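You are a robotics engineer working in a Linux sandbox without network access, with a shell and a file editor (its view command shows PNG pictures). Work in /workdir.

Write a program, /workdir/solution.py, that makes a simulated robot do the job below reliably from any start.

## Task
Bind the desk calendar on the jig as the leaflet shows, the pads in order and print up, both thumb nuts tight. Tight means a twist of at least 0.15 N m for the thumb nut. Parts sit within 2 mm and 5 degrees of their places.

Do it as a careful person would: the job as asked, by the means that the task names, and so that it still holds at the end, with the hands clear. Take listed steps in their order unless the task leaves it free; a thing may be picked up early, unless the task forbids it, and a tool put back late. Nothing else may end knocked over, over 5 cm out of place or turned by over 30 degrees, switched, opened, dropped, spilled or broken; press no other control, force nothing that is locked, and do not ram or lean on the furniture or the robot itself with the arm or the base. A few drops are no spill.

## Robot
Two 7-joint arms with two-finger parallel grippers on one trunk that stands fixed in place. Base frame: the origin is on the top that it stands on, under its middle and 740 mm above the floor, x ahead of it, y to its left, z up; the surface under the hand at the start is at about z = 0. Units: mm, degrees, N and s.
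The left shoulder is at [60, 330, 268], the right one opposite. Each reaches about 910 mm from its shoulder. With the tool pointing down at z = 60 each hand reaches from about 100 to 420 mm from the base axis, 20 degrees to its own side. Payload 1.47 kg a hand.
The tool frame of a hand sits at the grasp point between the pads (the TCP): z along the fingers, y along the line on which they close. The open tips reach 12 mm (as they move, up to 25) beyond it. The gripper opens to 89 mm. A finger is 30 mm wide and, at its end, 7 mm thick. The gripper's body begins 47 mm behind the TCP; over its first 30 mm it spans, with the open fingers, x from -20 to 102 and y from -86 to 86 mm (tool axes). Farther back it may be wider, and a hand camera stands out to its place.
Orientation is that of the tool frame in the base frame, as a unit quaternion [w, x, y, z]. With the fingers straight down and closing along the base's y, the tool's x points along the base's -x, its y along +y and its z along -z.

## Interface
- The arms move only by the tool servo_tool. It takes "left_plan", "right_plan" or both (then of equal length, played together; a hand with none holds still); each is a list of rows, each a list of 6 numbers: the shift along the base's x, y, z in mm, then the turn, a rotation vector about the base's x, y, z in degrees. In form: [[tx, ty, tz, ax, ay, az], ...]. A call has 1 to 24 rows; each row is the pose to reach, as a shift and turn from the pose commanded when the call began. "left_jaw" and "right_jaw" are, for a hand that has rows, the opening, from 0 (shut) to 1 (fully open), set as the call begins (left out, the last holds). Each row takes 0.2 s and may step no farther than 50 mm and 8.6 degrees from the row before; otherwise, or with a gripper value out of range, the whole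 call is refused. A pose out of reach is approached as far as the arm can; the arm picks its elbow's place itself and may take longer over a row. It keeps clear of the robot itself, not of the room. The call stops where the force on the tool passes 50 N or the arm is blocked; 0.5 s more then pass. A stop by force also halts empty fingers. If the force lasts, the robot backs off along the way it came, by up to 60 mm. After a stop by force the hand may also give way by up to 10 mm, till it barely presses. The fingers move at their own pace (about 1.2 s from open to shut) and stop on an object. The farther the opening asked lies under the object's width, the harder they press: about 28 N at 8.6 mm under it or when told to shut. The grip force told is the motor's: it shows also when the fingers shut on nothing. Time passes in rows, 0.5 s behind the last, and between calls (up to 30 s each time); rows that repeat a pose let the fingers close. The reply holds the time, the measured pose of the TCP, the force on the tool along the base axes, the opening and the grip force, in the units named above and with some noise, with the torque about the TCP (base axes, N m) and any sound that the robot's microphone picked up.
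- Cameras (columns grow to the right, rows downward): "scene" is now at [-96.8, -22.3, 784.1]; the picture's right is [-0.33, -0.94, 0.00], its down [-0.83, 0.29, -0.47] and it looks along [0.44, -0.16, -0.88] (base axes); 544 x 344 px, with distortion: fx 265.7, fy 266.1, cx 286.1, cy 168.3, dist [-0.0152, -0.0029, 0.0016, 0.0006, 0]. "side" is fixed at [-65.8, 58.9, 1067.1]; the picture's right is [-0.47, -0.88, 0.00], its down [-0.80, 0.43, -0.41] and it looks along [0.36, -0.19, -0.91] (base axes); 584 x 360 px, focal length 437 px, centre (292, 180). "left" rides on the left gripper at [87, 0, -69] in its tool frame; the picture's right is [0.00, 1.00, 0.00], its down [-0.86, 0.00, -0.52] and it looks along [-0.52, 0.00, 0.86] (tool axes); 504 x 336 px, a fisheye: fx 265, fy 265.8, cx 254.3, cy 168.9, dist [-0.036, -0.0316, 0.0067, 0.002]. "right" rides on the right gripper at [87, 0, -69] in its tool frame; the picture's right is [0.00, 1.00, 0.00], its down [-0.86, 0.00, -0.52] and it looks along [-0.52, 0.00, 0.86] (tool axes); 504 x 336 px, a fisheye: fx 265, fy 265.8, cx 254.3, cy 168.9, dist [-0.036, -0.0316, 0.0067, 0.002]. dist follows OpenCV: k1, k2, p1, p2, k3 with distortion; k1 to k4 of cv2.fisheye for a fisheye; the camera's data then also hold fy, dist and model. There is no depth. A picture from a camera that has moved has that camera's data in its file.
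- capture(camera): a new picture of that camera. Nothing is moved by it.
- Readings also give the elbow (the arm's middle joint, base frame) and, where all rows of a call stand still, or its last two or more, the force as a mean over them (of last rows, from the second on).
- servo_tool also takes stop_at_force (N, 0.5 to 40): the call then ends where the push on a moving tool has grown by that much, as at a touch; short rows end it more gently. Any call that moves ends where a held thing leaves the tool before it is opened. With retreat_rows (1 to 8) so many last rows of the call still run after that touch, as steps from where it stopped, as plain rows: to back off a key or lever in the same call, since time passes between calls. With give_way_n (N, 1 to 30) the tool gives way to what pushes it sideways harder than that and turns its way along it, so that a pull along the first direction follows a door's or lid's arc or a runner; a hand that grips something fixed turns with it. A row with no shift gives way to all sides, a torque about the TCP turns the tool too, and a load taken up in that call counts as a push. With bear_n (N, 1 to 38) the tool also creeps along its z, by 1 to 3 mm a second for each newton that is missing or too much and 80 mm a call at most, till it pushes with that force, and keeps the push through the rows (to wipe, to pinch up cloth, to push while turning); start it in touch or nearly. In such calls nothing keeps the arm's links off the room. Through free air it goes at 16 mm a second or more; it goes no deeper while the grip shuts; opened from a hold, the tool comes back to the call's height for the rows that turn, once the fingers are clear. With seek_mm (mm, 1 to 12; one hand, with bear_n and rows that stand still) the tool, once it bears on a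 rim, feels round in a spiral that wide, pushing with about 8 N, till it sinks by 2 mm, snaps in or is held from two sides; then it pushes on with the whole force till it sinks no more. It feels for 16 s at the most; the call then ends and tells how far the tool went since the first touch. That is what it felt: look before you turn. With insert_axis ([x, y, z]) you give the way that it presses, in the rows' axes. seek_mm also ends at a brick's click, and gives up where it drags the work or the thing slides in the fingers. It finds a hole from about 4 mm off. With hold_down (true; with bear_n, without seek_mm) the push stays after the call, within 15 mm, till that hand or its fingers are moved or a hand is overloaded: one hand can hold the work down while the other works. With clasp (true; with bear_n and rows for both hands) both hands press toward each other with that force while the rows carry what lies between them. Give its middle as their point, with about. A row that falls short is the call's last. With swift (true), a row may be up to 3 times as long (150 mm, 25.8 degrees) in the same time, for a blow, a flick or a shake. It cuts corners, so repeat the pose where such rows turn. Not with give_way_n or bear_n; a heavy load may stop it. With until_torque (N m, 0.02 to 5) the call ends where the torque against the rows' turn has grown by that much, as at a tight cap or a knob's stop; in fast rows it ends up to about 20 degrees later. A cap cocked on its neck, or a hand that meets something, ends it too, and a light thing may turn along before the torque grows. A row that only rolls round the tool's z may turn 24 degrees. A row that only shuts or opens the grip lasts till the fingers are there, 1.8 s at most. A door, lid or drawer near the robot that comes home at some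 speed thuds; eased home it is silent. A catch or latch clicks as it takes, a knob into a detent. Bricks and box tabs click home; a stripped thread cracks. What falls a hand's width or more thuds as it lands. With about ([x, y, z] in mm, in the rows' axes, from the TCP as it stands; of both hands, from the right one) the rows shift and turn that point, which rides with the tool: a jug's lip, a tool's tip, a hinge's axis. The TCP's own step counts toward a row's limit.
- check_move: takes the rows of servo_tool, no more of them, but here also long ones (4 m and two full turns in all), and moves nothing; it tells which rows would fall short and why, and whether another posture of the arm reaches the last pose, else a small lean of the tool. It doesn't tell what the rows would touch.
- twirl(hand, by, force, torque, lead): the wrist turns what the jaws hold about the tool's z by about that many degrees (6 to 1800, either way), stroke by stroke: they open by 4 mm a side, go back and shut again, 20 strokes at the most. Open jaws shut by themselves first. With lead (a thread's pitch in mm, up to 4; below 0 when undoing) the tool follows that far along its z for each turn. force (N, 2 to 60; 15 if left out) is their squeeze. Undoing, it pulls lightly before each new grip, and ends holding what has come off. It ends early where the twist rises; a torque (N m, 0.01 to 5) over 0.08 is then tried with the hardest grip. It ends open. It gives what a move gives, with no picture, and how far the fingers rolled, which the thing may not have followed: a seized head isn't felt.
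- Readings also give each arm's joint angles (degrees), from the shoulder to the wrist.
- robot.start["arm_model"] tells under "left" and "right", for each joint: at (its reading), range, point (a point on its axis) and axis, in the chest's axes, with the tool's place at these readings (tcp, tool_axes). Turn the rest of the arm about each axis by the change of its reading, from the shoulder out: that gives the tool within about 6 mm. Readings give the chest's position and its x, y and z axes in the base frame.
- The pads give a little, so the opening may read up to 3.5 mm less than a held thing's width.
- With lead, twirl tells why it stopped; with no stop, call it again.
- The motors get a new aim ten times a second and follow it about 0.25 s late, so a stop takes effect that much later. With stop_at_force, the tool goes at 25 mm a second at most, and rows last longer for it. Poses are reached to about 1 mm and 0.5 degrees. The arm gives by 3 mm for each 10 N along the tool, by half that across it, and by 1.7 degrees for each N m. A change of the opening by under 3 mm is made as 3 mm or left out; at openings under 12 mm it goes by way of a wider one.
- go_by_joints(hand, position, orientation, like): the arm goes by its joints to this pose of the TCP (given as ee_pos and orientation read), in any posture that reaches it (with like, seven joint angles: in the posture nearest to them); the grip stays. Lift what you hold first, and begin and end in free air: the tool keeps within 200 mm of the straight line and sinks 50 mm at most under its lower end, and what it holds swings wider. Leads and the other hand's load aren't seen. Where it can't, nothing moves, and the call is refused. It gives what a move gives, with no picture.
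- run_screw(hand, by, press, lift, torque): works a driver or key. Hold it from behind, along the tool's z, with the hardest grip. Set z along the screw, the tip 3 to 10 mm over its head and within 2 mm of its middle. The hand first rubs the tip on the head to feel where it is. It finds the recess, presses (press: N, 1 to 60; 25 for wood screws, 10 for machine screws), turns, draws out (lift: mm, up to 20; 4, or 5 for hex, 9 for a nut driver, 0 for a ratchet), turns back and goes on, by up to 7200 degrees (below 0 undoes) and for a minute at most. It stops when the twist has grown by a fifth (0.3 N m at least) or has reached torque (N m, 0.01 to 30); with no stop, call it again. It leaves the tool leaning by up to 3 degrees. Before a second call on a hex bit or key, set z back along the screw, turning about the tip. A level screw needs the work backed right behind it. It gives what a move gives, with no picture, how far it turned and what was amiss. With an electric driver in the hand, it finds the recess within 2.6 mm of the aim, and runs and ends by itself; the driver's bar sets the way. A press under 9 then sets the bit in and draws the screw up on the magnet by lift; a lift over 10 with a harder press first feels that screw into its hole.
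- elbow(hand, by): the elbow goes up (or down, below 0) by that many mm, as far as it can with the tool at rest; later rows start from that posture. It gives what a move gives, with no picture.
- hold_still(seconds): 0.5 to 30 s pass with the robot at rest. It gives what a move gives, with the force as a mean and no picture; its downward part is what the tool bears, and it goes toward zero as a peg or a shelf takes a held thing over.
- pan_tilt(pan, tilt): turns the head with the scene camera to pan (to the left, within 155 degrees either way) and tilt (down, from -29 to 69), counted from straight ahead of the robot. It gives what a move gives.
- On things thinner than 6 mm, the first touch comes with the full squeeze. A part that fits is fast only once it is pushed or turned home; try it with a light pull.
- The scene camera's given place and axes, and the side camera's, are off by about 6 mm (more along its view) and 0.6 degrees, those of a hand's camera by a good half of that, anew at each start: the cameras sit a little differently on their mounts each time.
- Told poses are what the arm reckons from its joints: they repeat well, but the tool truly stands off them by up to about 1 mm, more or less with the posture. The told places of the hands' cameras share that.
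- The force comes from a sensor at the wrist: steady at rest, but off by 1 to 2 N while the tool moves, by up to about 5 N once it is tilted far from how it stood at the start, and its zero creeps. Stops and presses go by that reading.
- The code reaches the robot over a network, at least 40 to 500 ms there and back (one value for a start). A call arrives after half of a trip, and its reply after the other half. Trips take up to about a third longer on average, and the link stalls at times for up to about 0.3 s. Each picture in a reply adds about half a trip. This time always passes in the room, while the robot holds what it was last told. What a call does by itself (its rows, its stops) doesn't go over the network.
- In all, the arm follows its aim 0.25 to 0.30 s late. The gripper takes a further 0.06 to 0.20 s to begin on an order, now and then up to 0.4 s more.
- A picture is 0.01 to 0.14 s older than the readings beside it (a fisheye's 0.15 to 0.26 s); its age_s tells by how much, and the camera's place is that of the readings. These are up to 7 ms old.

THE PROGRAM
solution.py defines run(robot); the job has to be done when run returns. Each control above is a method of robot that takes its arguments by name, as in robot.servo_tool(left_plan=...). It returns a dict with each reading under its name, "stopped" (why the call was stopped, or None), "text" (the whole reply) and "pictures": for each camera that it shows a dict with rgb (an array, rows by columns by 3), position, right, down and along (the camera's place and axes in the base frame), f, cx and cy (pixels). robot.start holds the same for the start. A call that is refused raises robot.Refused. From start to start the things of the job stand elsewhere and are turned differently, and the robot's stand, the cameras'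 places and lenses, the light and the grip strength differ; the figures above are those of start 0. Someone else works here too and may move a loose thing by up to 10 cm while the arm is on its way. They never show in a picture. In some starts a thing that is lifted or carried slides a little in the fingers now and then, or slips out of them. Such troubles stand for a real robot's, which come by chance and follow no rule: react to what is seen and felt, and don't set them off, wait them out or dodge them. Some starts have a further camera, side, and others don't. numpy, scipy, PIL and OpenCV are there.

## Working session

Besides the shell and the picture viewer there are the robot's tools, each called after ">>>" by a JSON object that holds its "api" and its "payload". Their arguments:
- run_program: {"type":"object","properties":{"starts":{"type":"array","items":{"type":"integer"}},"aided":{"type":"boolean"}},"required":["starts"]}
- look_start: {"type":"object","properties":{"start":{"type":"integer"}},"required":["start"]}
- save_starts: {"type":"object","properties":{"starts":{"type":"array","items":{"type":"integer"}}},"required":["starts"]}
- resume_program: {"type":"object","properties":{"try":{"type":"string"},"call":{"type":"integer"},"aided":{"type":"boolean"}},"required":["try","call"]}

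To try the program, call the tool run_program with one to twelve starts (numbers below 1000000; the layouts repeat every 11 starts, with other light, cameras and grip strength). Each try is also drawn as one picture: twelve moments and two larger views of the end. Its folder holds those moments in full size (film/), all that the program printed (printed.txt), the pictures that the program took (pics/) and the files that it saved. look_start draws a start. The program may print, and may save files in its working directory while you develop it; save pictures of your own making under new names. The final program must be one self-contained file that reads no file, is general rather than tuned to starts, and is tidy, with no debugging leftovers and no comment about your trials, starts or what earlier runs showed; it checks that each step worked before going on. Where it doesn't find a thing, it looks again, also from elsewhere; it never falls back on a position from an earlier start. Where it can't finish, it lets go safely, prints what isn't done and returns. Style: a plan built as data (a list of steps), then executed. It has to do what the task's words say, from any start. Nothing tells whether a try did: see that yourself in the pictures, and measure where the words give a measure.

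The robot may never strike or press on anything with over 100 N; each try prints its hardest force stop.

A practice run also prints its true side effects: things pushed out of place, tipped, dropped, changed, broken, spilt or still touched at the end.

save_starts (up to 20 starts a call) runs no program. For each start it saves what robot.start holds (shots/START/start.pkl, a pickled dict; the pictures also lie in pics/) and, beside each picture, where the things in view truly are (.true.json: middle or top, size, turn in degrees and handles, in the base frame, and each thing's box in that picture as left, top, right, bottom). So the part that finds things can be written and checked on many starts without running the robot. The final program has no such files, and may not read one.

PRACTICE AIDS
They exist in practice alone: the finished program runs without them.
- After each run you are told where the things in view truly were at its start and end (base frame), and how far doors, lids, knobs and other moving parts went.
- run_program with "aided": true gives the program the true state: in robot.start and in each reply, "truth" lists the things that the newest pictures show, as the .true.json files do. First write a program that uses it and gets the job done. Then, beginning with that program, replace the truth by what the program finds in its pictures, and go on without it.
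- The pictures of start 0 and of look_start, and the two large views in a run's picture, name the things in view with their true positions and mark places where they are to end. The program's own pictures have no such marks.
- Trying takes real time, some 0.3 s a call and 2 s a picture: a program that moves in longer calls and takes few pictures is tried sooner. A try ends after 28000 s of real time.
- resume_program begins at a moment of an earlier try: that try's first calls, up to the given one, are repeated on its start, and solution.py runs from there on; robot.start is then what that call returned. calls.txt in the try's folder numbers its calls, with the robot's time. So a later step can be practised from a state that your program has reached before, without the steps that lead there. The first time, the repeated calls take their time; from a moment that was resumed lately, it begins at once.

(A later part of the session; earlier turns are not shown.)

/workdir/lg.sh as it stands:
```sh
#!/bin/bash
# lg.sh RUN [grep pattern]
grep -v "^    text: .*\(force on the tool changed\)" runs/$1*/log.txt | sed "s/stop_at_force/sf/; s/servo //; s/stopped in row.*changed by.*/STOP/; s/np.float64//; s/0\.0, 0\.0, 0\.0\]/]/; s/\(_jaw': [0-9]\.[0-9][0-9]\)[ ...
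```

>>> {"api": "run_program", "payload": {"starts": [147,148,149,150,151,152,153,154,155,156,157,158]}}

```text
start 147: the program ran to its end; ended at 1316 s after 603 calls; force stops 0; side effects: none; picture: runs/048_start147/film.png
truly, at the start (base frame, mm): back board middle [298.0, -391.0, 19.0], turned -94.0 degrees; orange pad middle [347.0, 245.0, 20.0], turned -91.0 degrees; yellow pad middle [391.0, -397.0, 20.0], turned -94.0 degrees; pink pad middle [533.0, 240.0, 20.0], turned -91.0 degrees; blue pad middle [205.0, -385.0, 20.0], turned -94.0 degrees; green cover middle [440.0, 243.0, 19.0], turned -91.0 degrees; walnut header bar middle [181.0, -8.0, 5.0], turned 124.0 degrees; binding post middle [543.0, -396.0, 25.0], turned -10.0 degrees; binding post middle [175.0, -166.0, 25.0], turned 111.0 degrees; thumb nut middle [361.0, -1.0, 7.0], turned -62.0 degrees; thumb nut middle [240.0, -261.0, 7.0], turned -103.0 degrees; leaflet middle [595.0, -114.0, 133.0], turned -91.0 degrees; pad board middle [298.0, -391.0, 9.0], turned -94.0 degrees; pocket notebook middle [597.0, -580.0, 6.0], turned -86.0 degrees; pad board middle [440.0, 243.0, 9.0], turned -91.0 degrees
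truly, at the end (base frame, mm): back board middle [282.0, -176.0, 31.0], turned -90.0 degrees; orange pad middle [282.0, -175.0, 36.0], turned -90.0 degrees; yellow pad middle [282.0, -175.0, 42.0], turned -89.0 degrees; pink pad middle [282.0, -175.0, 48.0], turned -90.0 degrees; blue pad middle [282.0, -175.0, 54.0], turned -90.0 degrees; green cover middle [282.0, -175.0, 58.0], turned -90.0 degrees; walnut header bar middle [300.0, -175.0, 64.0], turned 90.0 degrees; binding post middle [300.0, -220.0, 51.0], turned 86.0 degrees; binding post middle [300.0, -130.0, 51.0], turned 86.0 degrees; thumb nut middle [300.0, -130.0, 75.0], turned -151.0 degrees; thumb nut middle [300.0, -220.0, 75.0], turned 98.0 degrees; pad board middle [440.0, 243.0, 9.0], turned -91.0 degrees; pad board middle [298.0, -391.0, 9.0], turned -94.0 degrees; twine ball middle [627.0, 390.0, 37.0], turned -86.0 degrees; pocket notebook middle [597.0, -580.0, 6.0], turned -86.0 degrees
Setback: the post does not go into its pocket.
Setback: the post does not go into its pocket.
The calendar is bound.
calls 603 views 84 time 1315.6 cpu 124

start 148: the program ran to its end; ended at 1037 s after 403 calls; force stops 0; side effects: none; picture: runs/048_start148/film.png
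truly, at the start (base frame, mm): back board middle [354.0, -452.0, 19.0], turned -88.0 degrees; orange pad middle [177.0, 249.0, 20.0], turned -90.0 degrees; yellow pad middle [447.0, -449.0, 20.0], turned -88.0 degrees; pink pad middle [363.0, 248.0, 20.0], turned -90.0 degrees; blue pad middle [261.0, -455.0, 20.0], turned -88.0 degrees; green cover middle [270.0, 248.0, 19.0], turned -90.0 degrees; walnut header bar middle [194.0, -22.0, 5.0], turned 163.0 degrees; binding post middle [410.0, -180.0, 25.0], turned -81.0 degrees; binding post middle [244.0, 102.0, 25.0], turned -127.0 degrees; thumb nut middle [195.0, -193.0, 7.0], turned 7.0 degrees; thumb nut middle [329.0, -141.0, 7.0], turned -128.0 degrees; leaflet middle [583.0, -125.0, 133.0], turned -88.0 degrees; pad board middle [354.0, -452.0, 9.0], turned -88.0 degrees; pocket notebook middle [597.0, -580.0, 6.0], turned -86.0 degrees; pad board middle [270.0, 248.0, 9.0], turned -90.0 degrees
truly, at the end (base frame, mm): back board middle [282.0, -175.0, 31.0], turned -91.0 degrees; orange pad middle [282.0, -175.0, 36.0], turned -90.0 degrees; yellow pad middle [283.0, -175.0, 42.0], turned -90.0 degrees; pink pad middle [282.0, -175.0, 48.0], turned -90.0 degrees; blue pad middle [282.0, -175.0, 54.0], turned -90.0 degrees; green cover middle [282.0, -175.0, 58.0], turned -90.0 degrees; walnut header bar middle [300.0, -175.0, 64.0], turned 90.0 degrees; binding post middle [300.0, -130.0, 51.0], turned -93.0 degrees; binding post middle [300.0, -220.0, 51.0], turned 176.0 degrees; thumb nut middle [300.0, -130.0, 75.0], turned -172.0 degrees; thumb nut middle [300.0, -220.0, 75.0], turned -156.0 degrees; pad board middle [270.0, 248.0, 9.0], turned -90.0 degrees; pad board middle [354.0, -452.0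, 9.0], turned -88.0 degrees; twine ball middle [627.0, 390.0, 37.0], turned -86.0 degrees; pocket notebook middle [597.0, -580.0, 6.0], turned -86.0 degrees
Setback: the blue pad does not lie as it was last seen.
The calendar is bound.
calls 403 views 80 time 1037.3 cpu 143

start 149: the program ran to its end; ended at 1155 s after 473 calls; force stops 0; side effects: none; picture: runs/048_start149/film.png
truly, at the start (base frame, mm): back board middle [311.0, -436.0, 19.0], turned -88.0 degrees; orange pad middle [196.0, 239.0, 20.0], turned -80.0 degrees; yellow pad middle [404.0, -433.0, 20.0], turned -88.0 degrees; pink pad middle [379.0, 270.0, 20.0], turned -80.0 degrees; blue pad middle [218.0, -438.0, 20.0], turned -88.0 degrees; green cover middle [287.0, 255.0, 19.0], turned -80.0 degrees; walnut header bar middle [435.0, -178.0, 5.0], turned 111.0 degrees; binding post middle [229.0, -295.0, 25.0], turned -163.0 degrees; binding post middle [189.0, -110.0, 25.0], turned -138.0 degrees; thumb nut middle [348.0, 22.0, 7.0], turned -12.0 degrees; thumb nut middle [562.0, -446.0, 7.0], turned -111.0 degrees; leaflet middle [632.0, -73.0, 133.0], turned -86.0 degrees; pad board middle [311.0, -436.0, 9.0], turned -88.0 degrees; pocket notebook middle [647.0, -580.0, 6.0], turned -86.0 degrees; pad board middle [287.0, 255.0, 9.0], turned -80.0 degrees
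truly, at the end (base frame, mm): back board middle [332.0, -175.0, 31.0], turned -90.0 degrees; orange pad middle [332.0, -175.0, 36.0], turned -90.0 degrees; yellow pad middle [332.0, -175.0, 42.0], turned -90.0 degrees; pink pad middle [332.0, -175.0, 48.0], turned -90.0 degrees; blue pad middle [332.0, -175.0, 54.0], turned -90.0 degrees; green cover middle [332.0, -175.0, 58.0], turned -91.0 degrees; walnut header bar middle [350.0, -175.0, 64.0], turned 90.0 degrees; binding post middle [350.0, -220.0, 51.0], turned -94.0 degrees; binding post middle [350.0, -130.0, 51.0], turned -94.0 degrees; thumb nut middle [350.0, -130.0, 75.0], turned -107.0 degrees; thumb nut middle [350.0, -220.0, 75.0], turned -104.0 degrees; pad board middle [287.0, 255.0, 9.0], turned -80.0 degrees; pad board middle [311.0, -436.0, 9.0], turned -88.0 degrees; twine ball middle [677.0, 390.0, 37.0], turned -86.0 degrees; pocket notebook middle [647.0, -580.0, 6.0], turned -86.0 degrees; leaflet middle [632.0, -73.0, 133.0], turned -86.0 degrees
Setback: the pink pad slipped out of the fingers.
Setback: the thumb nut slipped out of the fingers.
Setback: the thumb nut slipped out of the fingers.
Setback: the thumb nut is no longer where it was.
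The calendar is bound.
calls 473 views 101 time 1154.8 cpu 122

start 150: the program ran to its end; ended at 633 s after 346 calls; force stops 0; side effects: none; picture: runs/048_start150/film.png
truly, at the start (base frame, mm): back board middle [366.0, -445.0, 19.0], turned -100.0 degrees; orange pad middle [195.0, 167.0, 20.0], turned -72.0 degrees; yellow pad middle [457.0, -461.0, 20.0], turned -100.0 degrees; pink pad middle [371.0, 226.0, 20.0], turned -72.0 degrees; blue pad middle [274.0, -429.0, 20.0], turned -100.0 degrees; green cover middle [283.0, 197.0, 19.0], turned -72.0 degrees; walnut header bar middle [449.0, -124.0, 5.0], turned 167.0 degrees; binding post middle [402.0, -46.0, 25.0], turned -165.0 degrees; binding post middle [494.0, 27.0, 25.0], turned 47.0 degrees; thumb nut middle [198.0, -220.0, 7.0], turned 13.0 degrees; thumb nut middle [451.0, -210.0, 7.0], turned -12.0 degrees; leaflet middle [641.0, -110.0, 133.0], turned -90.0 degrees; pad board middle [366.0, -445.0, 9.0], turned -100.0 degrees; pocket notebook middle [647.0, -580.0, 6.0], turned -86.0 degrees; pad board middle [283.0, 197.0, 9.0], turned -72.0 degrees
truly, at the end (base frame, mm): back board middle [366.0, -445.0, 19.0], turned -100.0 degrees; orange pad middle [195.0, 167.0, 20.0], turned -72.0 degrees; yellow pad middle [457.0, -461.0, 20.0], turned -100.0 degrees; pink pad middle [371.0, 226.0, 20.0], turned -72.0 degrees; blue pad middle [274.0, -429.0, 20.0], turned -100.0 degrees; green cover middle [283.0, 197.0, 19.0], turned -72.0 degrees; walnut header bar middle [449.0, -124.0, 5.0], turned 167.0 degrees; binding post middle [350.0, -130.0, 51.0], turned 179.0 degrees; binding post middle [289.0, -132.0, 5.0], turned 164.0 degrees; thumb nut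 middle [198.0, -220.0, 7.0], turned 13.0 degrees; thumb nut middle [451.0, -210.0, 7.0], turned -12.0 degrees; pad board middle [283.0, 197.0, 9.0], turned -72.0 degrees; pad board middle [366.0, -445.0, 9.0], turned -100.0 degrees; twine ball middle [677.0, 390.0, 37.0], turned -86.0 degrees; pocket notebook middle [647.0, -580.0, 6.0], turned -86.0 degrees
Setback: the binding post slipped out of the fingers.
Setback: the fingers did not close on the binding post.
Setback: the binding post slipped out of the fingers.
Setback: the fingers met something on their way to the binding post.
Setback: the fingers met something on their way to the binding post.
Setback: the fingers met something on their way to the binding post.
Setback: the fingers met something on their way to the binding post.
Setback: the fingers met something on their way to the binding post.
Setback: the fingers met something on their way to the binding post.
Setback: the fingers met something on their way to the binding post.
Setback: the fingers met something on their way to the binding post.
Setback: the fingers met something on their way to the binding post.
Setback: the binding post is no longer where it was.
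Setback: the fingers met something on their way to the binding post.
Giving up: a step failed 14 times.
Not yet bound: binding post, back board, orange pad, yellow pad, pink pad, blue pad, green cover, header bar, thumb nut, thumb nut.
calls 346 views 79 time 632.9 cpu 87

start 151: the program ran to its end; ended at 1002 s after 442 calls; force stops 0; side effects: none; picture: runs/048_start151/film.png
truly, at the start (base frame, mm): back board middle [315.0, -391.0, 19.0], turned -92.0 degrees; orange pad middle [334.0, 231.0, 20.0], turned -84.0 degrees; yellow pad middle [408.0, -394.0, 20.0], turned -92.0 degrees; pink pad middle [519.0, 252.0, 20.0], turned -84.0 degrees; blue pad middle [222.0, -388.0, 20.0], turned -92.0 degrees; green cover middle [427.0, 242.0, 19.0], turned -84.0 degrees; walnut header bar middle [493.0, -171.0, 5.0], turned -110.0 degrees; binding post middle [160.0, -8.0, 25.0], turned -121.0 degrees; binding post middle [476.0, 27.0, 25.0], turned 29.0 degrees; thumb nut middle [398.0, -236.0, 7.0], turned -135.0 degrees; thumb nut middle [248.0, -234.0, 7.0], turned -11.0 degrees; leaflet middle [644.0, -90.0, 133.0], turned -90.0 degrees; pad board middle [315.0, -391.0, 9.0], turned -92.0 degrees; pad board middle [427.0, 242.0, 9.0], turned -84.0 degrees
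truly, at the end (base frame, mm): back board middle [332.0, -175.0, 31.0], turned -90.0 degrees; orange pad middle [332.0, -175.0, 36.0], turned -90.0 degrees; yellow pad middle [332.0, -175.0, 42.0], turned -90.0 degrees; pink pad middle [332.0, -175.0, 48.0], turned -90.0 degrees; blue pad middle [332.0, -175.0, 54.0], turned -90.0 degrees; green cover middle [332.0, -175.0, 58.0], turned -90.0 degrees; walnut header bar middle [350.0, -175.0, 64.0], turned -90.0 degrees; binding post middle [350.0, -220.0, 51.0], turned 176.0 degrees; binding post middle [350.0, -130.0, 51.0], turned -3.0 degrees; thumb nut middle [350.0, -130.0, 75.0], turned -41.0 degrees; thumb nut middle [350.0, -220.0, 75.0], turned 76.0 degrees; pad board middle [427.0, 242.0, 9.0], turned -84.0 degrees; pad board middle [315.0, -391.0, 9.0], turned -92.0 degrees; twine ball middle [677.0, 390.0, 37.0], turned -86.0 degrees; pocket notebook middle [647.0, -580.0, 6.0], turned -86.0 degrees
Setback: the back board does not lie as it was last seen.
Setback: the blue pad does not lie as it was last seen.
The calendar is bound.
calls 442 views 80 time 1001.8 cpu 101

start 152: the program ran to its end; ended at 1049 s after 420 calls; force stops 0; side effects: none; picture: runs/048_start152/film.png
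truly, at the start (base frame, mm): back board middle [350.0, -415.0, 19.0], turned -75.0 degrees; orange pad middle [274.0, 256.0, 20.0], turned -97.0 degrees; yellow pad middle [440.0, -392.0, 20.0], turned -75.0 degrees; pink pad middle [459.0, 234.0, 20.0], turned -97.0 degrees; blue pad middle [260.0, -439.0, 20.0], turned -75.0 degrees; green cover middle [366.0, 245.0, 19.0], turned -97.0 degrees; walnut header bar middle [429.0, 41.0, 5.0], turned -108.0 degrees; binding post middle [390.0, -116.0, 25.0], turned -26.0 degrees; binding post middle [215.0, -156.0, 25.0], turned 14.0 degrees; thumb nut middle [211.0, -8.0, 7.0], turned 167.0 degrees; thumb nut middle [542.0, -307.0, 7.0], turned 145.0 degrees; leaflet middle [630.0, -18.0, 133.0], turned -89.0 degrees; pad board middle [350.0, -415.0, 9.0], turned -75.0 degrees; pad board middle [366.0, 245.0, 9.0], turned -97.0 degrees
truly, at the end (base frame, mm): back board middle [332.0, -175.0, 31.0], turned -89.0 degrees; orange pad middle [332.0, -175.0, 36.0], turned -90.0 degrees; yellow pad middle [332.0, -175.0, 42.0], turned -90.0 degrees; pink pad middle [332.0, -176.0, 48.0], turned -90.0 degrees; blue pad middle [332.0, -176.0, 54.0], turned -90.0 degrees; green cover middle [332.0, -175.0, 58.0], turned -90.0 degrees; walnut header bar middle [350.0, -175.0, 64.0], turned -90.0 degrees; binding post middle [350.0, -130.0, 51.0], turned -92.0 degrees; binding post middle [350.0, -220.0, 51.0], turned -4.0 degrees; thumb nut middle [350.0, -130.0, 75.0], turned 85.0 degrees; thumb nut middle [350.0, -220.0, 75.0], turned 76.0 degrees; pad board middle [366.0, 245.0, 9.0], turned -97.0 degrees; pad board middle [350.0, -415.0, 9.0], turned -75.0 degrees; leaflet middle [630.0, -18.0, 133.0], turned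 -89.0 degrees; pocket notebook middle [647.0, -580.0, 6.0], turned -86.0 degrees
Setback: the green cover slipped out of the fingers.
Setback: the thumb nut slipped out of the fingers.
The calendar is bound.
calls 420 views 82 time 1048.7 cpu 97

start 153: the program ran to its end; ended at 1110 s after 470 calls; force stops 0; side effects: none; picture: runs/048_start153/film.png
truly, at the start (base frame, mm): back board middle [320.0, -457.0, 19.0], turned -63.0 degrees; orange pad middle [257.0, 217.0, 20.0], turned -89.0 degrees; yellow pad middle [403.0, -415.0, 20.0], turned -63.0 degrees; pink pad middle [443.0, 222.0, 20.0], turned -89.0 degrees; blue pad middle [237.0, -498.0, 20.0], turned -63.0 degrees; green cover middle [350.0, 220.0, 19.0], turned -89.0 degrees; walnut header bar middle [230.0, -134.0, 5.0], turned 87.0 degrees; binding post middle [224.0, -3.0, 25.0], turned 116.0 degrees; binding post middle [597.0, 142.0, 25.0], turned 133.0 degrees; thumb nut middle [483.0, 7.0, 7.0], turned 18.0 degrees; thumb nut middle [470.0, -284.0, 7.0], turned 162.0 degrees; leaflet middle [641.0, -110.0, 133.0], turned -90.0 degrees; pad board middle [320.0, -457.0, 9.0], turned -63.0 degrees; pocket notebook middle [647.0, -580.0, 6.0], turned -86.0 degrees; pad board middle [350.0, 220.0, 9.0], turned -89.0 degrees; scented candle middle [657.0, -60.0, 600.0], turned -81.0 degrees
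truly, at the end (base frame, mm): back board middle [333.0, -175.0, 31.0], turned -90.0 degrees; orange pad middle [333.0, -175.0, 36.0], turned -90.0 degrees; yellow pad middle [332.0, -175.0, 42.0], turned -90.0 degrees; pink pad middle [332.0, -175.0, 48.0], turned -90.0 degrees; blue pad middle [332.0, -175.0, 54.0], turned -90.0 degrees; green cover middle [332.0, -175.0, 58.0], turned -90.0 degrees; walnut header bar middle [350.0, -175.0, 64.0], turned 90.0 degrees; binding post middle [350.0, -130.0, 51.0], turned 86.0 degrees; binding post middle [350.0, -220.0, 51.0], turned 86.0 degrees; thumb nut middle [350.0, -220.0, 75.0], turned -135.0 degrees; thumb nut middle [350.0, -130.0, 75.0], turned 139.0 degrees; pad board middle [350.0, 220.0, 9.0], turned -89.0 degrees; pad board middle [320.0, -457.0, 9.0], turned -63.0 degrees; twine ball middle [677.0, 390.0, 37.0], turned -86.0 degrees; pocket notebook middle [647.0, -580.0, 6.0], turned -86.0 degrees
Setback: the yellow pad does not lie as it was last seen.
Setback: the pink pad does not go down the posts.
The calendar is bound.
calls 470 views 79 time 1109.4 cpu 101

start 154: the program ran to its end; ended at 968 s after 358 calls; force stops 0; side effects: none; picture: runs/048_start154/film.png
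truly, at the start (base frame, mm): back board middle [345.0, -456.0, 19.0], turned -83.0 degrees; orange pad middle [241.0, 215.0, 20.0], turned -91.0 degrees; yellow pad middle [437.0, -444.0, 20.0], turned -83.0 degrees; pink pad middle [427.0, 212.0, 20.0], turned -91.0 degrees; blue pad middle [252.0, -467.0, 20.0], turned -83.0 degrees; green cover middle [334.0, 214.0, 19.0], turned -91.0 degrees; walnut header bar middle [205.0, -90.0, 5.0], turned -87.0 degrees; binding post middle [384.0, -262.0, 25.0], turned -76.0 degrees; binding post middle [393.0, -104.0, 25.0], turned 145.0 degrees; thumb nut middle [114.0, -30.0, 7.0], turned 180.0 degrees; thumb nut middle [275.0, 21.0, 7.0], turned -56.0 degrees; leaflet middle [591.0, -110.0, 133.0], turned -90.0 degrees; pad board middle [345.0, -456.0, 9.0], turned -83.0 degrees; pad board middle [334.0, 214.0, 9.0], turned -91.0 degrees; pocket notebook middle [597.0, -580.0, 6.0], turned -86.0 degrees
truly, at the end (base frame, mm): back board middle [282.0, -174.0, 31.0], turned -89.0 degrees; orange pad middle [281.0, -175.0, 36.0], turned -90.0 degrees; yellow pad middle [282.0, -174.0, 42.0], turned -90.0 degrees; pink pad middle [282.0, -175.0, 48.0], turned -90.0 degrees; blue pad middle [282.0, -175.0, 54.0], turned -90.0 degrees; green cover middle [282.0, -175.0, 58.0], turned -90.0 degrees; walnut header bar middle [300.0, -175.0, 64.0], turned -90.0 degrees; binding post middle [300.0, -220.0, 51.0], turned -93.0 degrees; binding post middle [300.0, -130.0, 51.0], turned 86.0 degrees; thumb nut middle [300.0, -220.0, 75.0], turned -61.0 degrees; thumb nut middle [300.0, -130.0, 75.0], turned -139.0 degrees; pad board middle [334.0, 214.0, 9.0], turned -91.0 degrees; pad board middle [345.0, -456.0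, 9.0], turned -83.0 degrees; twine ball middle [627.0, 390.0, 37.0], turned -86.0 degrees; pocket notebook middle [597.0, -580.0, 6.0], turned -86.0 degrees; scented candle middle [610.0, 267.0, 600.0], turned -80.0 degrees
Setback: the yellow pad does not lie as it was last seen.
The calendar is bound.
calls 358 views 77 time 967.9 cpu 113

start 155: the program ran to its end; ended at 1195 s after 433 calls; force stops 0; side effects: none; picture: runs/048_start155/film.png
truly, at the start (base frame, mm): back board middle [329.0, -464.0, 19.0], turned -104.0 degrees; orange pad middle [241.0, 255.0, 20.0], turned -99.0 degrees; yellow pad middle [419.0, -486.0, 20.0], turned -104.0 degrees; pink pad middle [425.0, 225.0, 20.0], turned -99.0 degrees; blue pad middle [238.0, -442.0, 20.0], turned -104.0 degrees; green cover middle [333.0, 240.0, 19.0], turned -99.0 degrees; walnut header bar middle [354.0, -1.0, 5.0], turned -113.0 degrees; binding post middle [346.0, -188.0, 25.0], turned 123.0 degrees; binding post middle [199.0, -21.0, 25.0], turned 57.0 degrees; thumb nut middle [149.0, -281.0, 7.0], turned 55.0 degrees; thumb nut middle [401.0, -283.0, 7.0], turned -42.0 degrees; leaflet middle [573.0, -106.0, 133.0], turned -88.0 degrees; pad board middle [329.0, -464.0, 9.0], turned -104.0 degrees; pocket notebook middle [597.0, -580.0, 6.0], turned -86.0 degrees; pad board middle [333.0, 240.0, 9.0], turned -99.0 degrees
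truly, at the end (base frame, mm): back board middle [282.0, -175.0, 31.0], turned -90.0 degrees; orange pad middle [282.0, -175.0, 36.0], turned -90.0 degrees; yellow pad middle [282.0, -175.0, 42.0], turned -90.0 degrees; pink pad middle [282.0, -175.0, 48.0], turned -90.0 degrees; blue pad middle [282.0, -175.0, 54.0], turned -90.0 degrees; green cover middle [282.0, -175.0, 58.0], turned -90.0 degrees; walnut header bar middle [300.0, -175.0, 64.0], turned -90.0 degrees; binding post middle [300.0, -130.0, 51.0], turned 86.0 degrees; binding post middle [300.0, -220.0, 51.0], turned -4.0 degrees; thumb nut middle [300.0, -220.0, 75.0], turned 21.0 degrees; thumb nut middle [300.0, -130.0, 75.0], turned -138.0 degrees; pad board middle [329.0, -464.0, 9.0], turned -104.0 degrees; pad board middle [333.0, 240.0, 9.0], turned -99.0 degrees; pocket notebook middle [597.0, -580.0, 6.0], turned -86.0 degrees; leaflet middle [573.0, -106.0, 133.0], turned -88.0 degrees
Setback: the thumb nut does not lie as it was last seen.
The calendar is bound.
calls 433 views 82 time 1194.9 cpu 162

start 156: the program ran to its end; ended at 946 s after 386 calls; force stops 0; side effects: none; picture: runs/048_start156/film.png
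truly, at the start (base frame, mm): back board middle [334.0, -465.0, 19.0], turned -92.0 degrees; orange pad middle [283.0, 225.0, 20.0], turned -86.0 degrees; yellow pad middle [427.0, -468.0, 20.0], turned -92.0 degrees; pink pad middle [469.0, 238.0, 20.0], turned -86.0 degrees; blue pad middle [241.0, -461.0, 20.0], turned -92.0 degrees; green cover middle [376.0, 231.0, 19.0], turned -86.0 degrees; walnut header bar middle [359.0, -304.0, 5.0], turned -166.0 degrees; binding post middle [323.0, -157.0, 25.0], turned -25.0 degrees; binding post middle [315.0, -49.0, 25.0], turned -147.0 degrees; thumb nut middle [406.0, 25.0, 7.0], turned -109.0 degrees; thumb nut middle [209.0, -195.0, 7.0], turned 102.0 degrees; pad board middle [334.0, -465.0, 9.0], turned -92.0 degrees; leaflet middle [589.0, -154.0, 133.0], turned -90.0 degrees; scented candle middle [607.0, -60.0, 600.0], turned -81.0 degrees; pocket notebook middle [597.0, -580.0, 6.0], turned -86.0 degrees; scented candle middle [607.0, -178.0, 600.0], turned -84.0 degrees
truly, at the end (base frame, mm): back board middle [282.0, -175.0, 31.0], turned -90.0 degrees; orange pad middle [282.0, -175.0, 36.0], turned -90.0 degrees; yellow pad middle [282.0, -175.0, 42.0], turned -90.0 degrees; pink pad middle [282.0, -175.0, 48.0], turned -90.0 degrees; blue pad middle [282.0, -175.0, 54.0], turned -90.0 degrees; green cover middle [282.0, -175.0, 58.0], turned -90.0 degrees; walnut header bar middle [300.0, -175.0, 64.0], turned -90.0 degrees; thumb nut middle [300.0, -220.0, 75.0], turned 126.0 degrees; thumb nut middle [300.0, -130.0, 75.0], turned 78.0 degrees; pad board middle [376.0, 231.0, 9.0], turned -86.0 degrees; pad board middle [334.0, -465.0, 9.0], turned -92.0 degrees; twine ball middle [627.0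, 390.0, 37.0], turned -86.0 degrees; pocket notebook middle [597.0, -580.0, 6.0], turned -86.0 degrees; scented candle middle [610.0, 267.0, 600.0], turned -80.0 degrees; scented candle middle [603.0, 160.0, 600.0], turned -93.0 degrees
Setback: the binding post does not lie as it was last seen.
The calendar is bound.
calls 386 views 78 time 945.4 cpu 109

start 157: the program ran to its end; ended at 987 s after 403 calls; force stops 0; side effects: none; picture: runs/048_start157/film.png
truly, at the start (base frame, mm): back board middle [274.0, -367.0, 19.0], turned -96.0 degrees; orange pad middle [214.0, 265.0, 20.0], turned -71.0 degrees; yellow pad middle [366.0, -377.0, 20.0], turned -96.0 degrees; pink pad middle [390.0, 326.0, 20.0], turned -71.0 degrees; blue pad middle [181.0, -356.0, 20.0], turned -96.0 degrees; green cover middle [302.0, 296.0, 19.0], turned -71.0 degrees; walnut header bar middle [310.0, 41.0, 5.0], turned 17.0 degrees; binding post middle [314.0, -203.0, 25.0], turned -112.0 degrees; binding post middle [351.0, -219.0, 25.0], turned 144.0 degrees; thumb nut middle [167.0, -57.0, 7.0], turned 129.0 degrees; thumb nut middle [295.0, -121.0, 7.0], turned 90.0 degrees; leaflet middle [541.0, -60.0, 133.0], turned -90.0 degrees; pocket notebook middle [547.0, -530.0, 6.0], turned -86.0 degrees; pad board middle [274.0, -367.0, 9.0], turned -96.0 degrees; scented candle middle [553.0, 210.0, 600.0], turned -93.0 degrees; pad board middle [302.0, 296.0, 9.0], turned -71.0 degrees
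truly, at the end (base frame, mm): back board middle [232.0, -125.0, 31.0], turned -90.0 degrees; orange pad middle [232.0, -125.0, 36.0], turned -90.0 degrees; yellow pad middle [233.0, -125.0, 42.0], turned -90.0 degrees; pink pad middle [233.0, -125.0, 48.0], turned -90.0 degrees; blue pad middle [232.0, -125.0, 54.0], turned -90.0 degrees; green cover middle [232.0, -125.0, 58.0], turned -90.0 degrees; walnut header bar middle [250.0, -125.0, 64.0], turned 90.0 degrees; binding post middle [250.0, -80.0, 51.0], turned 177.0 degrees; binding post middle [250.0, -170.0, 51.0], turned 86.0 degrees; thumb nut middle [250.0, -170.0, 75.0], turned 10.0 degrees; thumb nut middle [250.0, -80.0, 75.0], turned 178.0 degrees; pad board middle [302.0, 296.0, 9.0], turned -71.0 degrees; pad board middle [274.0, -367.0, 9.0], turned -96.0 degrees; twine ball middle [577.0, 440.0, 37.0], turned -86.0 degrees; pocket notebook middle [547.0, -530.0, 6.0], turned -86.0 degrees; scented candle middle [560.0, 317.0, 600.0], turned -80.0 degrees
Setback: the blue pad does not lie as it was last seen.
The calendar is bound.
calls 403 views 80 time 987.3 cpu 159

start 158: the program ran to its end; ended at 1053 s after 393 calls; force stops 0; side effects: none; picture: runs/048_start158/film.png
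truly, at the start (base frame, mm): back board middle [298.0, -391.0, 19.0], turned -94.0 degrees; orange pad middle [347.0, 245.0, 20.0], turned -91.0 degrees; yellow pad middle [391.0, -397.0, 20.0], turned -94.0 degrees; pink pad middle [533.0, 240.0, 20.0], turned -91.0 degrees; blue pad middle [205.0, -385.0, 20.0], turned -94.0 degrees; green cover middle [440.0, 243.0, 19.0], turned -91.0 degrees; walnut header bar middle [181.0, -8.0, 5.0], turned 124.0 degrees; binding post middle [543.0, -396.0, 25.0], turned -10.0 degrees; binding post middle [175.0, -166.0, 25.0], turned 111.0 degrees; thumb nut middle [361.0, -1.0, 7.0], turned -62.0 degrees; thumb nut middle [240.0, -261.0, 7.0], turned -103.0 degrees; leaflet middle [595.0, -114.0, 133.0], turned -91.0 degrees; scented candle middle [607.0, -60.0, 600.0], turned -81.0 degrees; pad board middle [298.0, -391.0, 9.0], turned -94.0 degrees; scented candle middle [607.0, -178.0, 600.0], turned -84.0 degrees; scented candle middle [608.0, 52.0, 600.0], turned -99.0 degrees
truly, at the end (base frame, mm): back board middle [282.0, -175.0, 31.0], turned -90.0 degrees; orange pad middle [282.0, -175.0, 36.0], turned -90.0 degrees; yellow pad middle [282.0, -175.0, 42.0], turned -90.0 degrees; pink pad middle [282.0, -175.0, 48.0], turned -90.0 degrees; blue pad middle [282.0, -175.0, 54.0], turned -90.0 degrees; green cover middle [282.0, -175.0, 58.0], turned -90.0 degrees; walnut header bar middle [300.0, -175.0, 64.0], turned 90.0 degrees; thumb nut middle [300.0, -130.0, 75.0], turned 25.0 degrees; thumb nut middle [300.0, -220.0, 75.0], turned 111.0 degrees; pad board middle [440.0, 243.0, 9.0], turned -91.0 degrees; pad board middle [298.0, -391.0, 9.0], turned -94.0 degrees; twine ball middle [627.0, 390.0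, 37.0], turned -86.0 degrees; pocket notebook middle [597.0, -580.0, 6.0], turned -86.0 degrees; scented candle middle [610.0, 267.0, 600.0], turned -80.0 degrees; scented candle middle [603.0, 160.0, 600.0], turned -93.0 degrees
Setback: the blue pad does not lie as it was last seen.
The calendar is bound.
calls 393 views 78 time 1052.7 cpu 112
```

```bash
cd /workdir; ./lg.sh 048_start150 "=====|TROUBLE|choose|seen binding|STOP|fit " 175 | awk '/===== 2/,0' | head -75
```

```text
===== 2 ('advance', 'binding post', 1) call 87 cpu 46 wall 338
    choose binding post (493.7 26.8 -0.0 | 0.0 0.0 -36.6) ('left', (1.0), '(498.6 27.5 54.8 | 0.0 -0.0 8.4)', [-45.0, -28.0, 0.0, 143.0, -0.0, 65.0, -0.0])
    seen binding post (494.3 26.7 -0.0 | 0.0 0.0 -41.9) grain 0.89 sup 0.98
    seen binding post (494.4 26.6 -0.2 | 0.0 0.0 -42.3) grain 0.68 sup 0.86
!!! TROUBLE the binding post slipped out of the fingers
===== 3 ('advance', 'binding post', 1) call 98 cpu 47 wall 371
    seen binding post (499.8 26.8 7.3 | -180.0 84.0 -172.6) grain 0.83 sup 0.88
    choose binding post (499.8 26.8 7.3 | -180.0 84.0 -172.6) None
    choose binding post (499.8 26.8 7.3 | -180.0 84.0 -172.6) ('left', (-0.1), '(513.1 28.5 25.3 | 0.0 0.0 7.4)', [-45.0, -28.0, 0.0, 143.0, -0.0, 65.0, -0.0])
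    fit locate binding post (500.1 26.3 7.3 | -180.0 84.0 -177.7) d [ 0.33 -0.54  0.01  0.    0.   -5.08] shown 1.00 sup 0.71 open 0.00 miss 0.57
    seen binding post (500.1 26.3 7.3 | -180.0 84.0 -177.7) grain 0.85 sup 0.71
    fit locate binding post (501.4 26.5 7.3 | 180.0 84.0 -178.4) d [ 1.3   0.18  0.02  0.   -0.   -0.71] shown 1.00 sup 0.66 open 0.00 miss 0.69
    seen binding post (501.4 26.5 7.3 | 180.0 84.0 -178.4) grain 0.55 sup 0.66
!!! TROUBLE the fingers did not close on the binding post
===== 4 ('advance', 'binding post', 1) call 115 cpu 50 wall 417
    choose binding post (501.4 26.5 7.3 | 180.0 84.0 -178.4) None
    choose binding post (501.4 26.5 7.3 | 180.0 84.0 -178.4) ('right', (-0.19), '(514.8 26.8 25.4 | 0.0 -0.0 1.6)', [-19.0, -31.0, 25.0, 142.0, 14.0, 66.0, -12.0])
    fit locate binding post (504.5 24.3 7.3 | -180.0 84.0 -178.1) d [ 3.11 -2.2   0.01  0.   -0.    0.36] shown 0.91 sup 0.69 open 0.00 miss 0.60
    seen binding post (504.5 24.3 7.3 | -180.0 84.0 -178.1) grain 0.86 sup 0.69
    fit locate binding post (504.9 24.6 7.3 | 180.0 84.0 -177.7) d [ 0.39  0.38 -0.02  0.   -0.    0.38] shown 0.95 sup 0.63 open 0.00 miss 0.72
    seen binding post (504.9 24.6 7.3 | 180.0 84.0 -177.7) grain 0.55 sup 0.63
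    fit inspect binding post (504.9 24.4 31.9 | 180.0 84.0 -177.7) d [ 0.  0.  0. -0.  0. -0.] shown 0.04 sup 0.00 open 0.00 miss 1.40
    fit inspect binding post (496.9 24.1 29.3 | 177.8 82.1 -179.5) d [-8.06 -0.36 -2.63  0.22  1.9   0.35] shown 0.30 sup 1.00 open 0.00 miss 0.23
134 245s r (14, [0.0, 0.0, -18.0, ]) {'sf': 3.0} -> (389.9 41.2 25.6 | -0.1 -0.1 91.1) F [-0.2, -0.3, -0.1] M [0.06, -0.02, 0.01] o 5.9 STOP
    seen binding post (390.0 17.3 7.2 | 180.0 84.0 -88.7) grain 0.84 sup 0.92
    choose binding post (390.0 17.3 7.2 | 180.0 84.0 -88.7) None
    choose binding post (390.0 17.3 7.2 | 180.0 84.0 -88.7) ('left', (0.72), '(389.2 49.3 28.3 | 0.0 -25.0 -88.7)', [-45.0, -28.0, 0.0, 143.0, -0.0, 65.0, -0.0])
    fit locate binding post (389.0 18.3 7.1 | 180.0 84.0 -89.1) d [-0.98  0.98 -0.16  0.   -0.   -0.42] shown 1.00 sup 0.99 open 0.00 miss 0.33
    seen binding post (389.0 18.3 7.1 | 180.0 84.0 -89.1) grain 0.83 sup 0.99
    fit locate binding post (389.2 17.3 6.7 | 180.0 84.0 -88.6) d [ 0.25 -1.06 -0.41  0.    0.    0.46] shown 1.00 sup 0.95 open 0.00 miss 0.37
    seen binding post (389.2 17.3 6.7 | 180.0 84.0 -88.6) grain 0.62 sup 0.95
154 282s l (8, [-0.2, 0.0, -25.1, -0.3, 0.2, 0.6]) {'sf': 6.0} -> (389.1 48.8 29.3 | 0.0 -25.2 -88.7) F [-1.0, 0.0, 0.4] M [-0.02, -0.09, 0.07] o 21.1 STOP
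    fit inspect binding post (389.3 17.0 31.7 | 179.9 84.9 -89.1) d [ 0.03 -0.27  0.24  0.93  0.03 -0.33] shown 0.24 sup 0.68 open 0.00 miss 0.62
163 304s l (14, [0.0, 0.0, -18.0, ]) {'sf': 3.0} -> (249.9 -18.6 32.9 | -0.1 62.0 1.4) F [0.4, 0.0, 1.1] M [0.02, 0.0, -0.02] o 5.9 STOP
    seen binding post (228.9 -19.2 -0.0 | 0.0 0.0 5.3) grain 1.15 sup 0.97
    choose binding post (228.9 -19.2 -0.0 | 0.0 0.0 5.3) ('left', (1.0), '(223.9 -19.6 54.8 | 0.0 -0.0 -174.7)', [-45.0, -28.0, 0.0, 143.0, -0.0, 65.0, -0.0])
    seen binding post (229.6 -18.4 -0.0 | 0.0 0.0 0.8) grain 0.89 sup 0.93
    seen binding post (229.4 -19.0 -0.2 | 0.0 0.0 0.6) grain 0.68 sup 0.94
    fit inspect binding post (228.9 -19.2 24.3 | -0.8 0.1 1.0) d [-0.61 -0.15 -0.31 -0.75  0.05  0.34] shown 0.51 sup 0.98 open 0.00 miss 0.25
!!! TROUBLE the binding post slipped out of the fingers
===== 5 ('advance', 'binding post', 1) call 185 cpu 60 wall 641
    seen binding post (300.4 -162.0 7.2 | 180.0 84.0 83.1) grain 0.91 sup 1.00
    choose binding post (300.4 -162.0 7.2 | 180.0 84.0 83.1) None
    choose binding post (300.4 -162.0 7.2 | 180.0 84.0 83.1) None
===== 6 ('drag',) call 201 cpu 68 wall 689
    fit locate binding post (299.5 -161.6 7.2 | -180.0 84.0 84.7) d [-0.93  0.43 -0.02  0.    0.    1.63] shown 1.00 sup 0.96 open 0.00 miss 0.34
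    seen binding post (299.5 -161.6 7.2 | -180.0 84.0 84.7) grain 0.90 sup 0.96
206 389s l (24, [0.0, 0.0, -34.1, ]) {'sf': 3.0} -> (285.0 -187.7 32.6 | 0.1 0.2 1.7) F [-0.2, 0.0, 0.0] M [-0.01, -0.02, -0.02] o 0.0 STOP
    seen binding post (297.0 -160.5 7.2 | -180.0 84.0 85.7) grain 0.84 sup 0.97
    choose binding post (297.0 -160.5 7.2 | -180.0 84.0 85.7) None
    choose binding post (297.0 -160.5 7.2 | -180.0 84.0 85.7) None
===== 7 ('drag',) call 215 cpu 72 wall 743
    fit locate binding post (297.6 -160.3 7.1 | 180.0 84.0 85.4) d [ 0.62  0.22 -0.07 -0.    0.   -0.3 ] shown 1.00 sup 0.86 open 0.00 miss 0.40
    seen binding post (297.6 -160.3 7.1 | 180.0 84.0 85.4) grain 0.91 sup 0.86
220 422s l (24, [0.0, 0.0, -34.1, ]) {'sf': 3.0} -> (295.3 -186.1 33.7 | -0.1 0.1 89.7) F [-0.6, 0.0, 0.6] M [0.06, -0.06, -0.01] o 0.0 STOP
    seen binding post (290.1 -158.8 7.2 | 180.0 84.0 85.0) grain 0.84 sup 0.97
    choose binding post (290.1 -158.8 7.2 | 180.0 84.0 85.0) None
    choose binding post (290.1 -158.8 7.2 | 180.0 84.0 85.0) ('left', (-0.43), '(286.9 -196.5 28.3 | 0.0 15.0 -95.0)', [-45.0, -28.0, 0.0, 143.0, -0.0, 65.0, -0.0])
    fit locate binding post (289.7 -159.0 7.2 | -180.0 84.0 85.1) d [-0.41 -0.19 -0.06 -0.   -0.    0.09] shown 1.00 sup 0.99 open 0.00 miss 0.29
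    seen binding post (289.7 -159.0 7.2 | -180.0 84.0 85.1) grain 0.89 sup 0.99
    fit locate binding post (289.8 -158.8 7.0 | -180.0 84.0 85.5) d [ 0.02  0.2  -0.13  0.    0.    0.44] shown 1.00 sup 0.98 open 0.00 miss 0.29
    seen binding post (289.8 -158.8 7.0 | -180.0 84.0 85.5) grain 0.56 sup 0.98
237 453s l (8, [-0.3, -0.4, -25.0, -0.1, -0.1, -0.1]) {'sf': 6.0} -> (287.2 -196.9 47.1 | 0.4 14.7 -94.3) F [-0.2, 0.1, 0.9] M [0.02, 0.01, -0.02] o 21.1 STOP
!!! TROUBLE the fingers met something on their way to the binding post
===== 8 ('advance', 'binding post', 1) call 238 cpu 77 wall 810
    choose binding post (289.8 -158.8 7.0 | -180.0 84.0 85.5) None
    choose binding post (289.8 -158.8 7.0 | -180.0 84.0 85.5) ('right', (-0.53), '(286.8 -196.5 28.1 | 0.0 15.0 -94.5)', [-19.0, -31.0, 25.0, 142.0, 14.0, 66.0, -12.0])
    fit locate binding post (289.9 -160.2 7.0 | -180.0 84.0 85.3) d [ 0.14 -1.4  -0.05  0.   -0.   -0.26] shown 1.00 sup 0.97 open 0.00 miss 0.23
    seen binding post (289.9 -160.2 7.0 | -180.0 84.0 85.3) grain 0.89 sup 0.97
    fit locate binding post (290.4 -159.3 7.0 | -180.0 84.0 85.2) d [ 0.5   0.87  0.03  0.   -0.   -0.09] shown 1.00 sup 0.92 open 0.00 miss 0.31
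    seen binding post (290.4 -159.3 7.0 | -180.0 84.0 85.2) grain 0.56 sup 0.92
248 471s r (8, [0.3, -0.0, -25.2, 0.2, 0.0, -0.1]) {'sf': 6.0} -> (286.9 -197.4 46.6 | 0.1 14.8 -94.6) F [0.1, 0.6, 1.0] M [-0.03, -0.03, 0.02] o 21.5 STOP
!!! TROUBLE the fingers met something on their way to the binding post
===== 9 ('advance', 'binding post', 1) call 249 cpu 77 wall 834
    choose binding post (290.4 -159.3 7.0 | -180.0 84.0 85.2) None
```

```bash
cd /workdir; ./lg.sh 048_start150 "." 190 | awk '/===== 7/,/===== 9/' | grep -v "fit \|seen" | head -48; ./lg.sh 048_start150 "choose.*\(left|choose.*'|STOP" 150 | tail -22
```

```text
===== 7 ('drag',) call 215 cpu 72 wall 743
216 414s go_by l   -> (295.5 -185.0 150.2 | 0.1 -0.2 90.0) F [-0.4, -0.1, -0.2] M [0.0, -0.06, -0.01] o 88.8 
217 hold_still {'seconds': 0.5} view 51
218 capture {'camera': 'left'} view 51
219 417s l (6, [0.1, -0.2, -86.3, -0.2, -0.1, -0.4]) {'left_jaw': 0.0} -> (295.4 -185.5 64.1 | -0.1 0.2 89.7) F [-0.2, -0.3, 0.0] M [0.04, -0.04, -0.02] o 0.0 
220 422s l (24, [0.0, 0.0, -34.1, ]) {'sf': 3.0} -> (295.3 -186.1 33.7 | -0.1 0.1 89.7) F [-0.6, 0.0, 0.6] M [0.06, -0.06, -0.01] o 0.0 STOP
221 427s l (19, [-53.1, 14.2, 0.0, ]) {'bear_n': 4} -> (243.9 -172.8 24.6 | -0.3 0.3 89.7) F [2.1, -1.5, 4.2] M [0.1, -0.06, -0.05] o 0.0 
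222 430s l (12, [0.0, 0.0, 125.4, ])  -> (242.0 -171.6 146.9 | -0.1 0.2 89.7) F [-0.3, -0.2, -0.4] M [0.03, -0.06, -0.02] o 0.0 
223 431s go_by l   -> (298.1 -160.5 220.2 | -0.0 0.2 89.7) F [-0.4, -0.2, -0.1] M [0.0, -0.06, -0.02] o 0.0 
224 hold_still {'seconds': 0.5} view 52
225 436s l (11, [0.0, 0.0, 0.0, ]) {'left_jaw': 1.0} -> (297.9 -160.7 219.8 | -0.1 0.1 90.2) F [-0.3, -0.3, -0.3] M [0.04, -0.06, -0.02] o 88.8 
226 capture {'camera': 'left'} view 52
227 442s go_by l   -> (297.5 -160.6 139.8 | -0.1 0.0 -135.2) F [-0.5, -0.2, -0.2] M [0.02, -0.07, -0.02] o 88.8 
228 hold_still {'seconds': 0.5} view 53
229 capture {'camera': 'left'} view 53
    choose binding post (290.1 -158.8 7.2 | 180.0 84.0 85.0) None
    choose binding post (290.1 -158.8 7.2 | 180.0 84.0 85.0) ('left', (-0.43), '(286.9 -196.5 28.3 | 0.0 15.0 -95.0)', [-45.0, -28.0, 0.0, 143.0, -0.0, 65.0, -0.0])
230 446s go_by l   -> (287.1 -196.5 150.2 | -0.2 14.8 -95.2) F [0.0, -0.1, -0.2] M [0.01, 0.0, -0.05] o 88.8 
231 hold_still {'seconds': 0.5} view 54
232 capture {'camera': 'left'} view 54
233 449s l (6, [-0.5, -0.3, -86.9, 0.2, -0.0, 0.1]) {'left_jaw': 0.23} -> (286.6 -196.5 63.0 | -0.1 15.2 -94.9) F [-0.1, -0.1, 0.1] M [-0.01, -0.01, -0.05] o 21.1 
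234 capture {'camera': 'left'} view 55
235 450s l (2, [0.2, -0.0, -9.9, -0.2, -0.1, 0.4])  -> (286.9 -197.3 53.5 | -0.1 15.1 -94.3) F [0.0, -0.1, -0.1] M [0.01, 0.0, -0.04] o 21.1 
236 451s l (2, [-0.1, 0.8, -0.4, -0.1, -0.1, -0.1])  -> (287.1 -196.1 53.1 | -0.1 15.1 -94.3) F [-0.1, -0.1, 0.0] M [0.0, -0.01, -0.04] o 21.1 
237 453s l (8, [-0.3, -0.4, -25.0, -0.1, -0.1, -0.1]) {'sf': 6.0} -> (287.2 -196.9 47.1 | 0.4 14.7 -94.3) F [-0.2, 0.1, 0.9] M [0.02, 0.01, -0.02] o 21.1 STOP
!!! TROUBLE the fingers met something on their way to the binding post
238 456s l (13, [0.0, 0.0, 102.9, ])  -> (286.7 -196.2 150.4 | 0.3 14.5 -94.4) F [0.0, -0.2, -0.1] M [0.01, 0.0, -0.03] o 21.1 
===== 8 ('advance', 'binding post', 1) call 238 cpu 77 wall 810
    choose binding post (289.8 -158.8 7.0 | -180.0 84.0 85.5) None
    choose binding post (289.8 -158.8 7.0 | -180.0 84.0 85.5) ('right', (-0.53), '(286.8 -196.5 28.1 | 0.0 15.0 -94.5)', [-19.0, -31.0, 25.0, 142.0, 14.0, 66.0, -12.0])
239 460s go_by l   -> (385.1 272.8 229.9 | 0.1 0.0 169.9) F [-0.4, -0.2, -0.2] M [0.02, -0.04, -0.03] o 21.1 
240 hold_still {'seconds': 0.5} view 56
241 464s go_by r   -> (286.7 -196.6 150.7 | 0.1 15.0 -94.2) F [-0.2, 0.6, -0.1] M [-0.08, 0.01, 0.0] o 88.8 
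242 hold_still {'seconds': 0.5} view 56
243 capture {'camera': 'right'} view 56
244 467s r (6, [-0.0, -1.4, -87.6, -0.0, 0.0, -0.4]) {'right_jaw': 0.23} -> (286.9 -198.2 62.3 | 0.0 14.8 -94.7) F [-0.2, 0.3, 0.3] M [-0.05, 0.01, 0.01] o 21.1 
245 capture {'camera': 'right'} view 57
246 468s r (2, [0.3, 1.2, -9.2, 0.2, 0.0, -0.1])  -> (287.2 -196.2 53.4 | 0.1 15.3 -95.1) F [0.0, 0.2, -0.2] M [-0.01, 0.03, 0.02] o 21.1 
247 469s r (2, [0.0, -0.8, -0.3, -0.3, 0.2, 0.3])  -> (286.9 -197.0 53.3 | 0.0 14.8 -94.7) F [-0.1, 0.2, 0.4] M [-0.05, 0.02, 0.01] o 21.1 
248 471s r (8, [0.3, -0.0, -25.2, 0.2, 0.0, -0.1]) {'sf': 6.0} -> (286.9 -197.4 46.6 | 0.1 14.8 -94.6) F [0.1, 0.6, 1.0] M [-0.03, -0.03, 0.02] o 21.5 STOP
!!! TROUBLE the fingers met something on their way to the binding post
249 474s r (13, [0.0, 0.0, 103.4, ])  -> (287.2 -197.8 150.5 | -0.3 15.0 -94.9) F [-0.1, 0.6, -0.2] M [-0.06, 0.0, 0.0] o 21.1 
===== 9 ('advance', 'binding post', 1) call 249 cpu 77 wall 834
    choose binding post (290.1 -158.8 7.2 | 180.0 84.0 85.0) ('left', (-0.43), '(286.9 -196.5 28.3 | 0.0 15.0 -95.0)', [-45.0, -28.0, 0.0, 143.0, -0.0
237 453s l (8, [-0.3, -0.4, -25.0, -0.1, -0.1, -0.1]) {'sf': 6.0} -> (287.2 -196.9 47.1 | 0.4 14.7 -94.3) F [-0.2, 0.1, 0.9] M [0.02, 0.01, -0.02] o 2
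    choose binding post (289.8 -158.8 7.0 | -180.0 84.0 85.5) ('right', (-0.53), '(286.8 -196.5 28.1 | 0.0 15.0 -94.5)', [-19.0, -31.0, 25.0, 142.0, 1
248 471s r (8, [0.3, -0.0, -25.2, 0.2, 0.0, -0.1]) {'sf': 6.0} -> (286.9 -197.4 46.6 | 0.1 14.8 -94.6) F [0.1, 0.6, 1.0] M [-0.03, -0.03, 0.02] o 21.5
    choose binding post (290.4 -159.3 7.0 | -180.0 84.0 85.2) ('right', (-0.87), '(288.7 -179.1 28.1 | 0.0 15.0 -94.8)', [-19.0, -31.0, 25.0, 142.0, 1
257 482s r (8, [0.2, -0.3, -24.8, -0.1, 0.4, 0.1]) {'sf': 6.0} -> (289.6 -179.2 46.8 | 0.5 15.1 -94.4) F [0.0, -0.5, 1.2] M [-0.04, 0.04, 0.0] o 21.1 
    choose binding post (290.4 -159.7 6.9 | -180.0 84.0 85.5) ('left', (-0.93), '(288.8 -179.4 28.0 | 0.0 15.0 -94.5)', [-45.0, -28.0, 0.0, 143.0, -0.
268 500s l (8, [-0.1, -0.1, -24.8, 0.1, 0.1, 0.1]) {'sf': 6.0} -> (288.3 -178.6 47.4 | 0.1 15.1 -94.9) F [-0.2, 0.2, 0.2] M [-0.01, -0.02, -0.04] o 21
    choose binding post (290.0 -159.1 6.7 | -180.0 84.0 85.1) ('left', (-1.18), '(286.8 -196.7 27.8 | 0.0 15.0 -94.9)', [-45.0, -28.0, 0.0, 143.0, -0.
276 510s l (8, [-0.3, -0.1, -24.9, -0.2, -0.1, -0.1]) {'sf': 6.0} -> (287.0 -197.2 47.3 | 0.2 14.9 -93.8) F [-0.6, 0.0, 0.4] M [0.0, -0.02, -0.05] o 2
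    choose binding post (289.1 -158.6 6.5 | -180.0 84.0 86.0) ('right', (-1.27), '(286.5 -196.3 27.6 | 0.0 15.0 -94.0)', [-19.0, -31.0, 25.0, 142.0, 1
288 529s r (8, [0.1, 0.6, -25.5, 0.0, -0.1, -0.2]) {'sf': 6.0} -> (288.0 -196.7 46.9 | 0.2 15.0 -94.5) F [-0.3, 0.7, 0.8] M [-0.08, -0.04, -0.01] o 21
    choose binding post (290.2 -159.5 6.4 | -180.0 84.0 85.3) ('right', (-1.63), '(287.1 -197.2 27.5 | 0.0 15.0 -94.7)', [-19.0, -31.0, 25.0, 142.0, 1
294 537s r (8, [-0.5, -0.1, -25.4, 0.0, -0.1, 0.2]) {'sf': 6.0} -> (287.4 -197.0 46.7 | -0.0 15.0 -94.7) F [-0.5, 0.7, 0.4] M [-0.04, -0.03, 0.01] o 2
    choose binding post (290.2 -159.5 6.4 | -180.0 84.0 85.5) ('left', (-1.7), '(287.2 -197.2 27.5 | 0.0 15.0 -94.5)', [-45.0, -28.0, 0.0, 143.0, -0.0
305 556s l (8, [-0.4, -0.2, -24.9, 0.3, -0.3, -0.0]) {'sf': 6.0} -> (288.0 -197.1 47.4 | -0.3 14.7 -94.5) F [-0.1, 0.1, 0.4] M [-0.02, -0.03, -0.05] o
    choose binding post (289.9 -158.7 6.3 | -180.0 84.0 85.6) ('left', (-2.06), '(287.1 -196.4 27.4 | 0.0 15.0 -94.4)', [-45.0, -28.0, 0.0, 143.0, -0.
313 566s l (8, [0.3, 0.6, -25.7, 0.4, -0.3, -0.0]) {'sf': 6.0} -> (287.6 -197.3 47.4 | -0.2 14.6 -94.7) F [-0.1, 0.3, 0.1] M [-0.01, -0.03, -0.04] o 2
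319 583s l (24, [0.0, 0.0, -34.1, ]) {'sf': 3.0} -> (288.4 -229.5 24.6 | -0.2 0.4 91.0) F [-0.5, 0.1, 0.3] M [0.03, -0.05, -0.02] o 0.0 STOP
    choose binding post (294.8 -118.9 29.9 | 179.1 48.1 69.3) ('left', (-0.45), '(283.8 -149.2 29.7 | 0.6 15.0 -109.8)', [-45.0, -28.0, 0.0, 143.0, -0
    choose binding post (295.6 -108.7 7.2 | 180.0 84.0 74.0) ('left', (0.11), '(286.4 -140.8 28.4 | -0.0 -30.0 74.0)', [-45.0, -28.0, 0.0, 143.0, -0.0
343 626s l (8, [0.1, 0.3, -24.3, -0.1, 0.1, -0.3]) {'sf': 6.0} -> (287.4 -139.9 46.9 | -0.2 -30.1 74.6) F [-0.2, 0.1, 0.7] M [0.0, 0.01, -0.03] o 21.1
```

```bash
cd /workdir; python3 vw.py 048_start150 1.4 - 52 53 54 55
```

```text
(no output)
```

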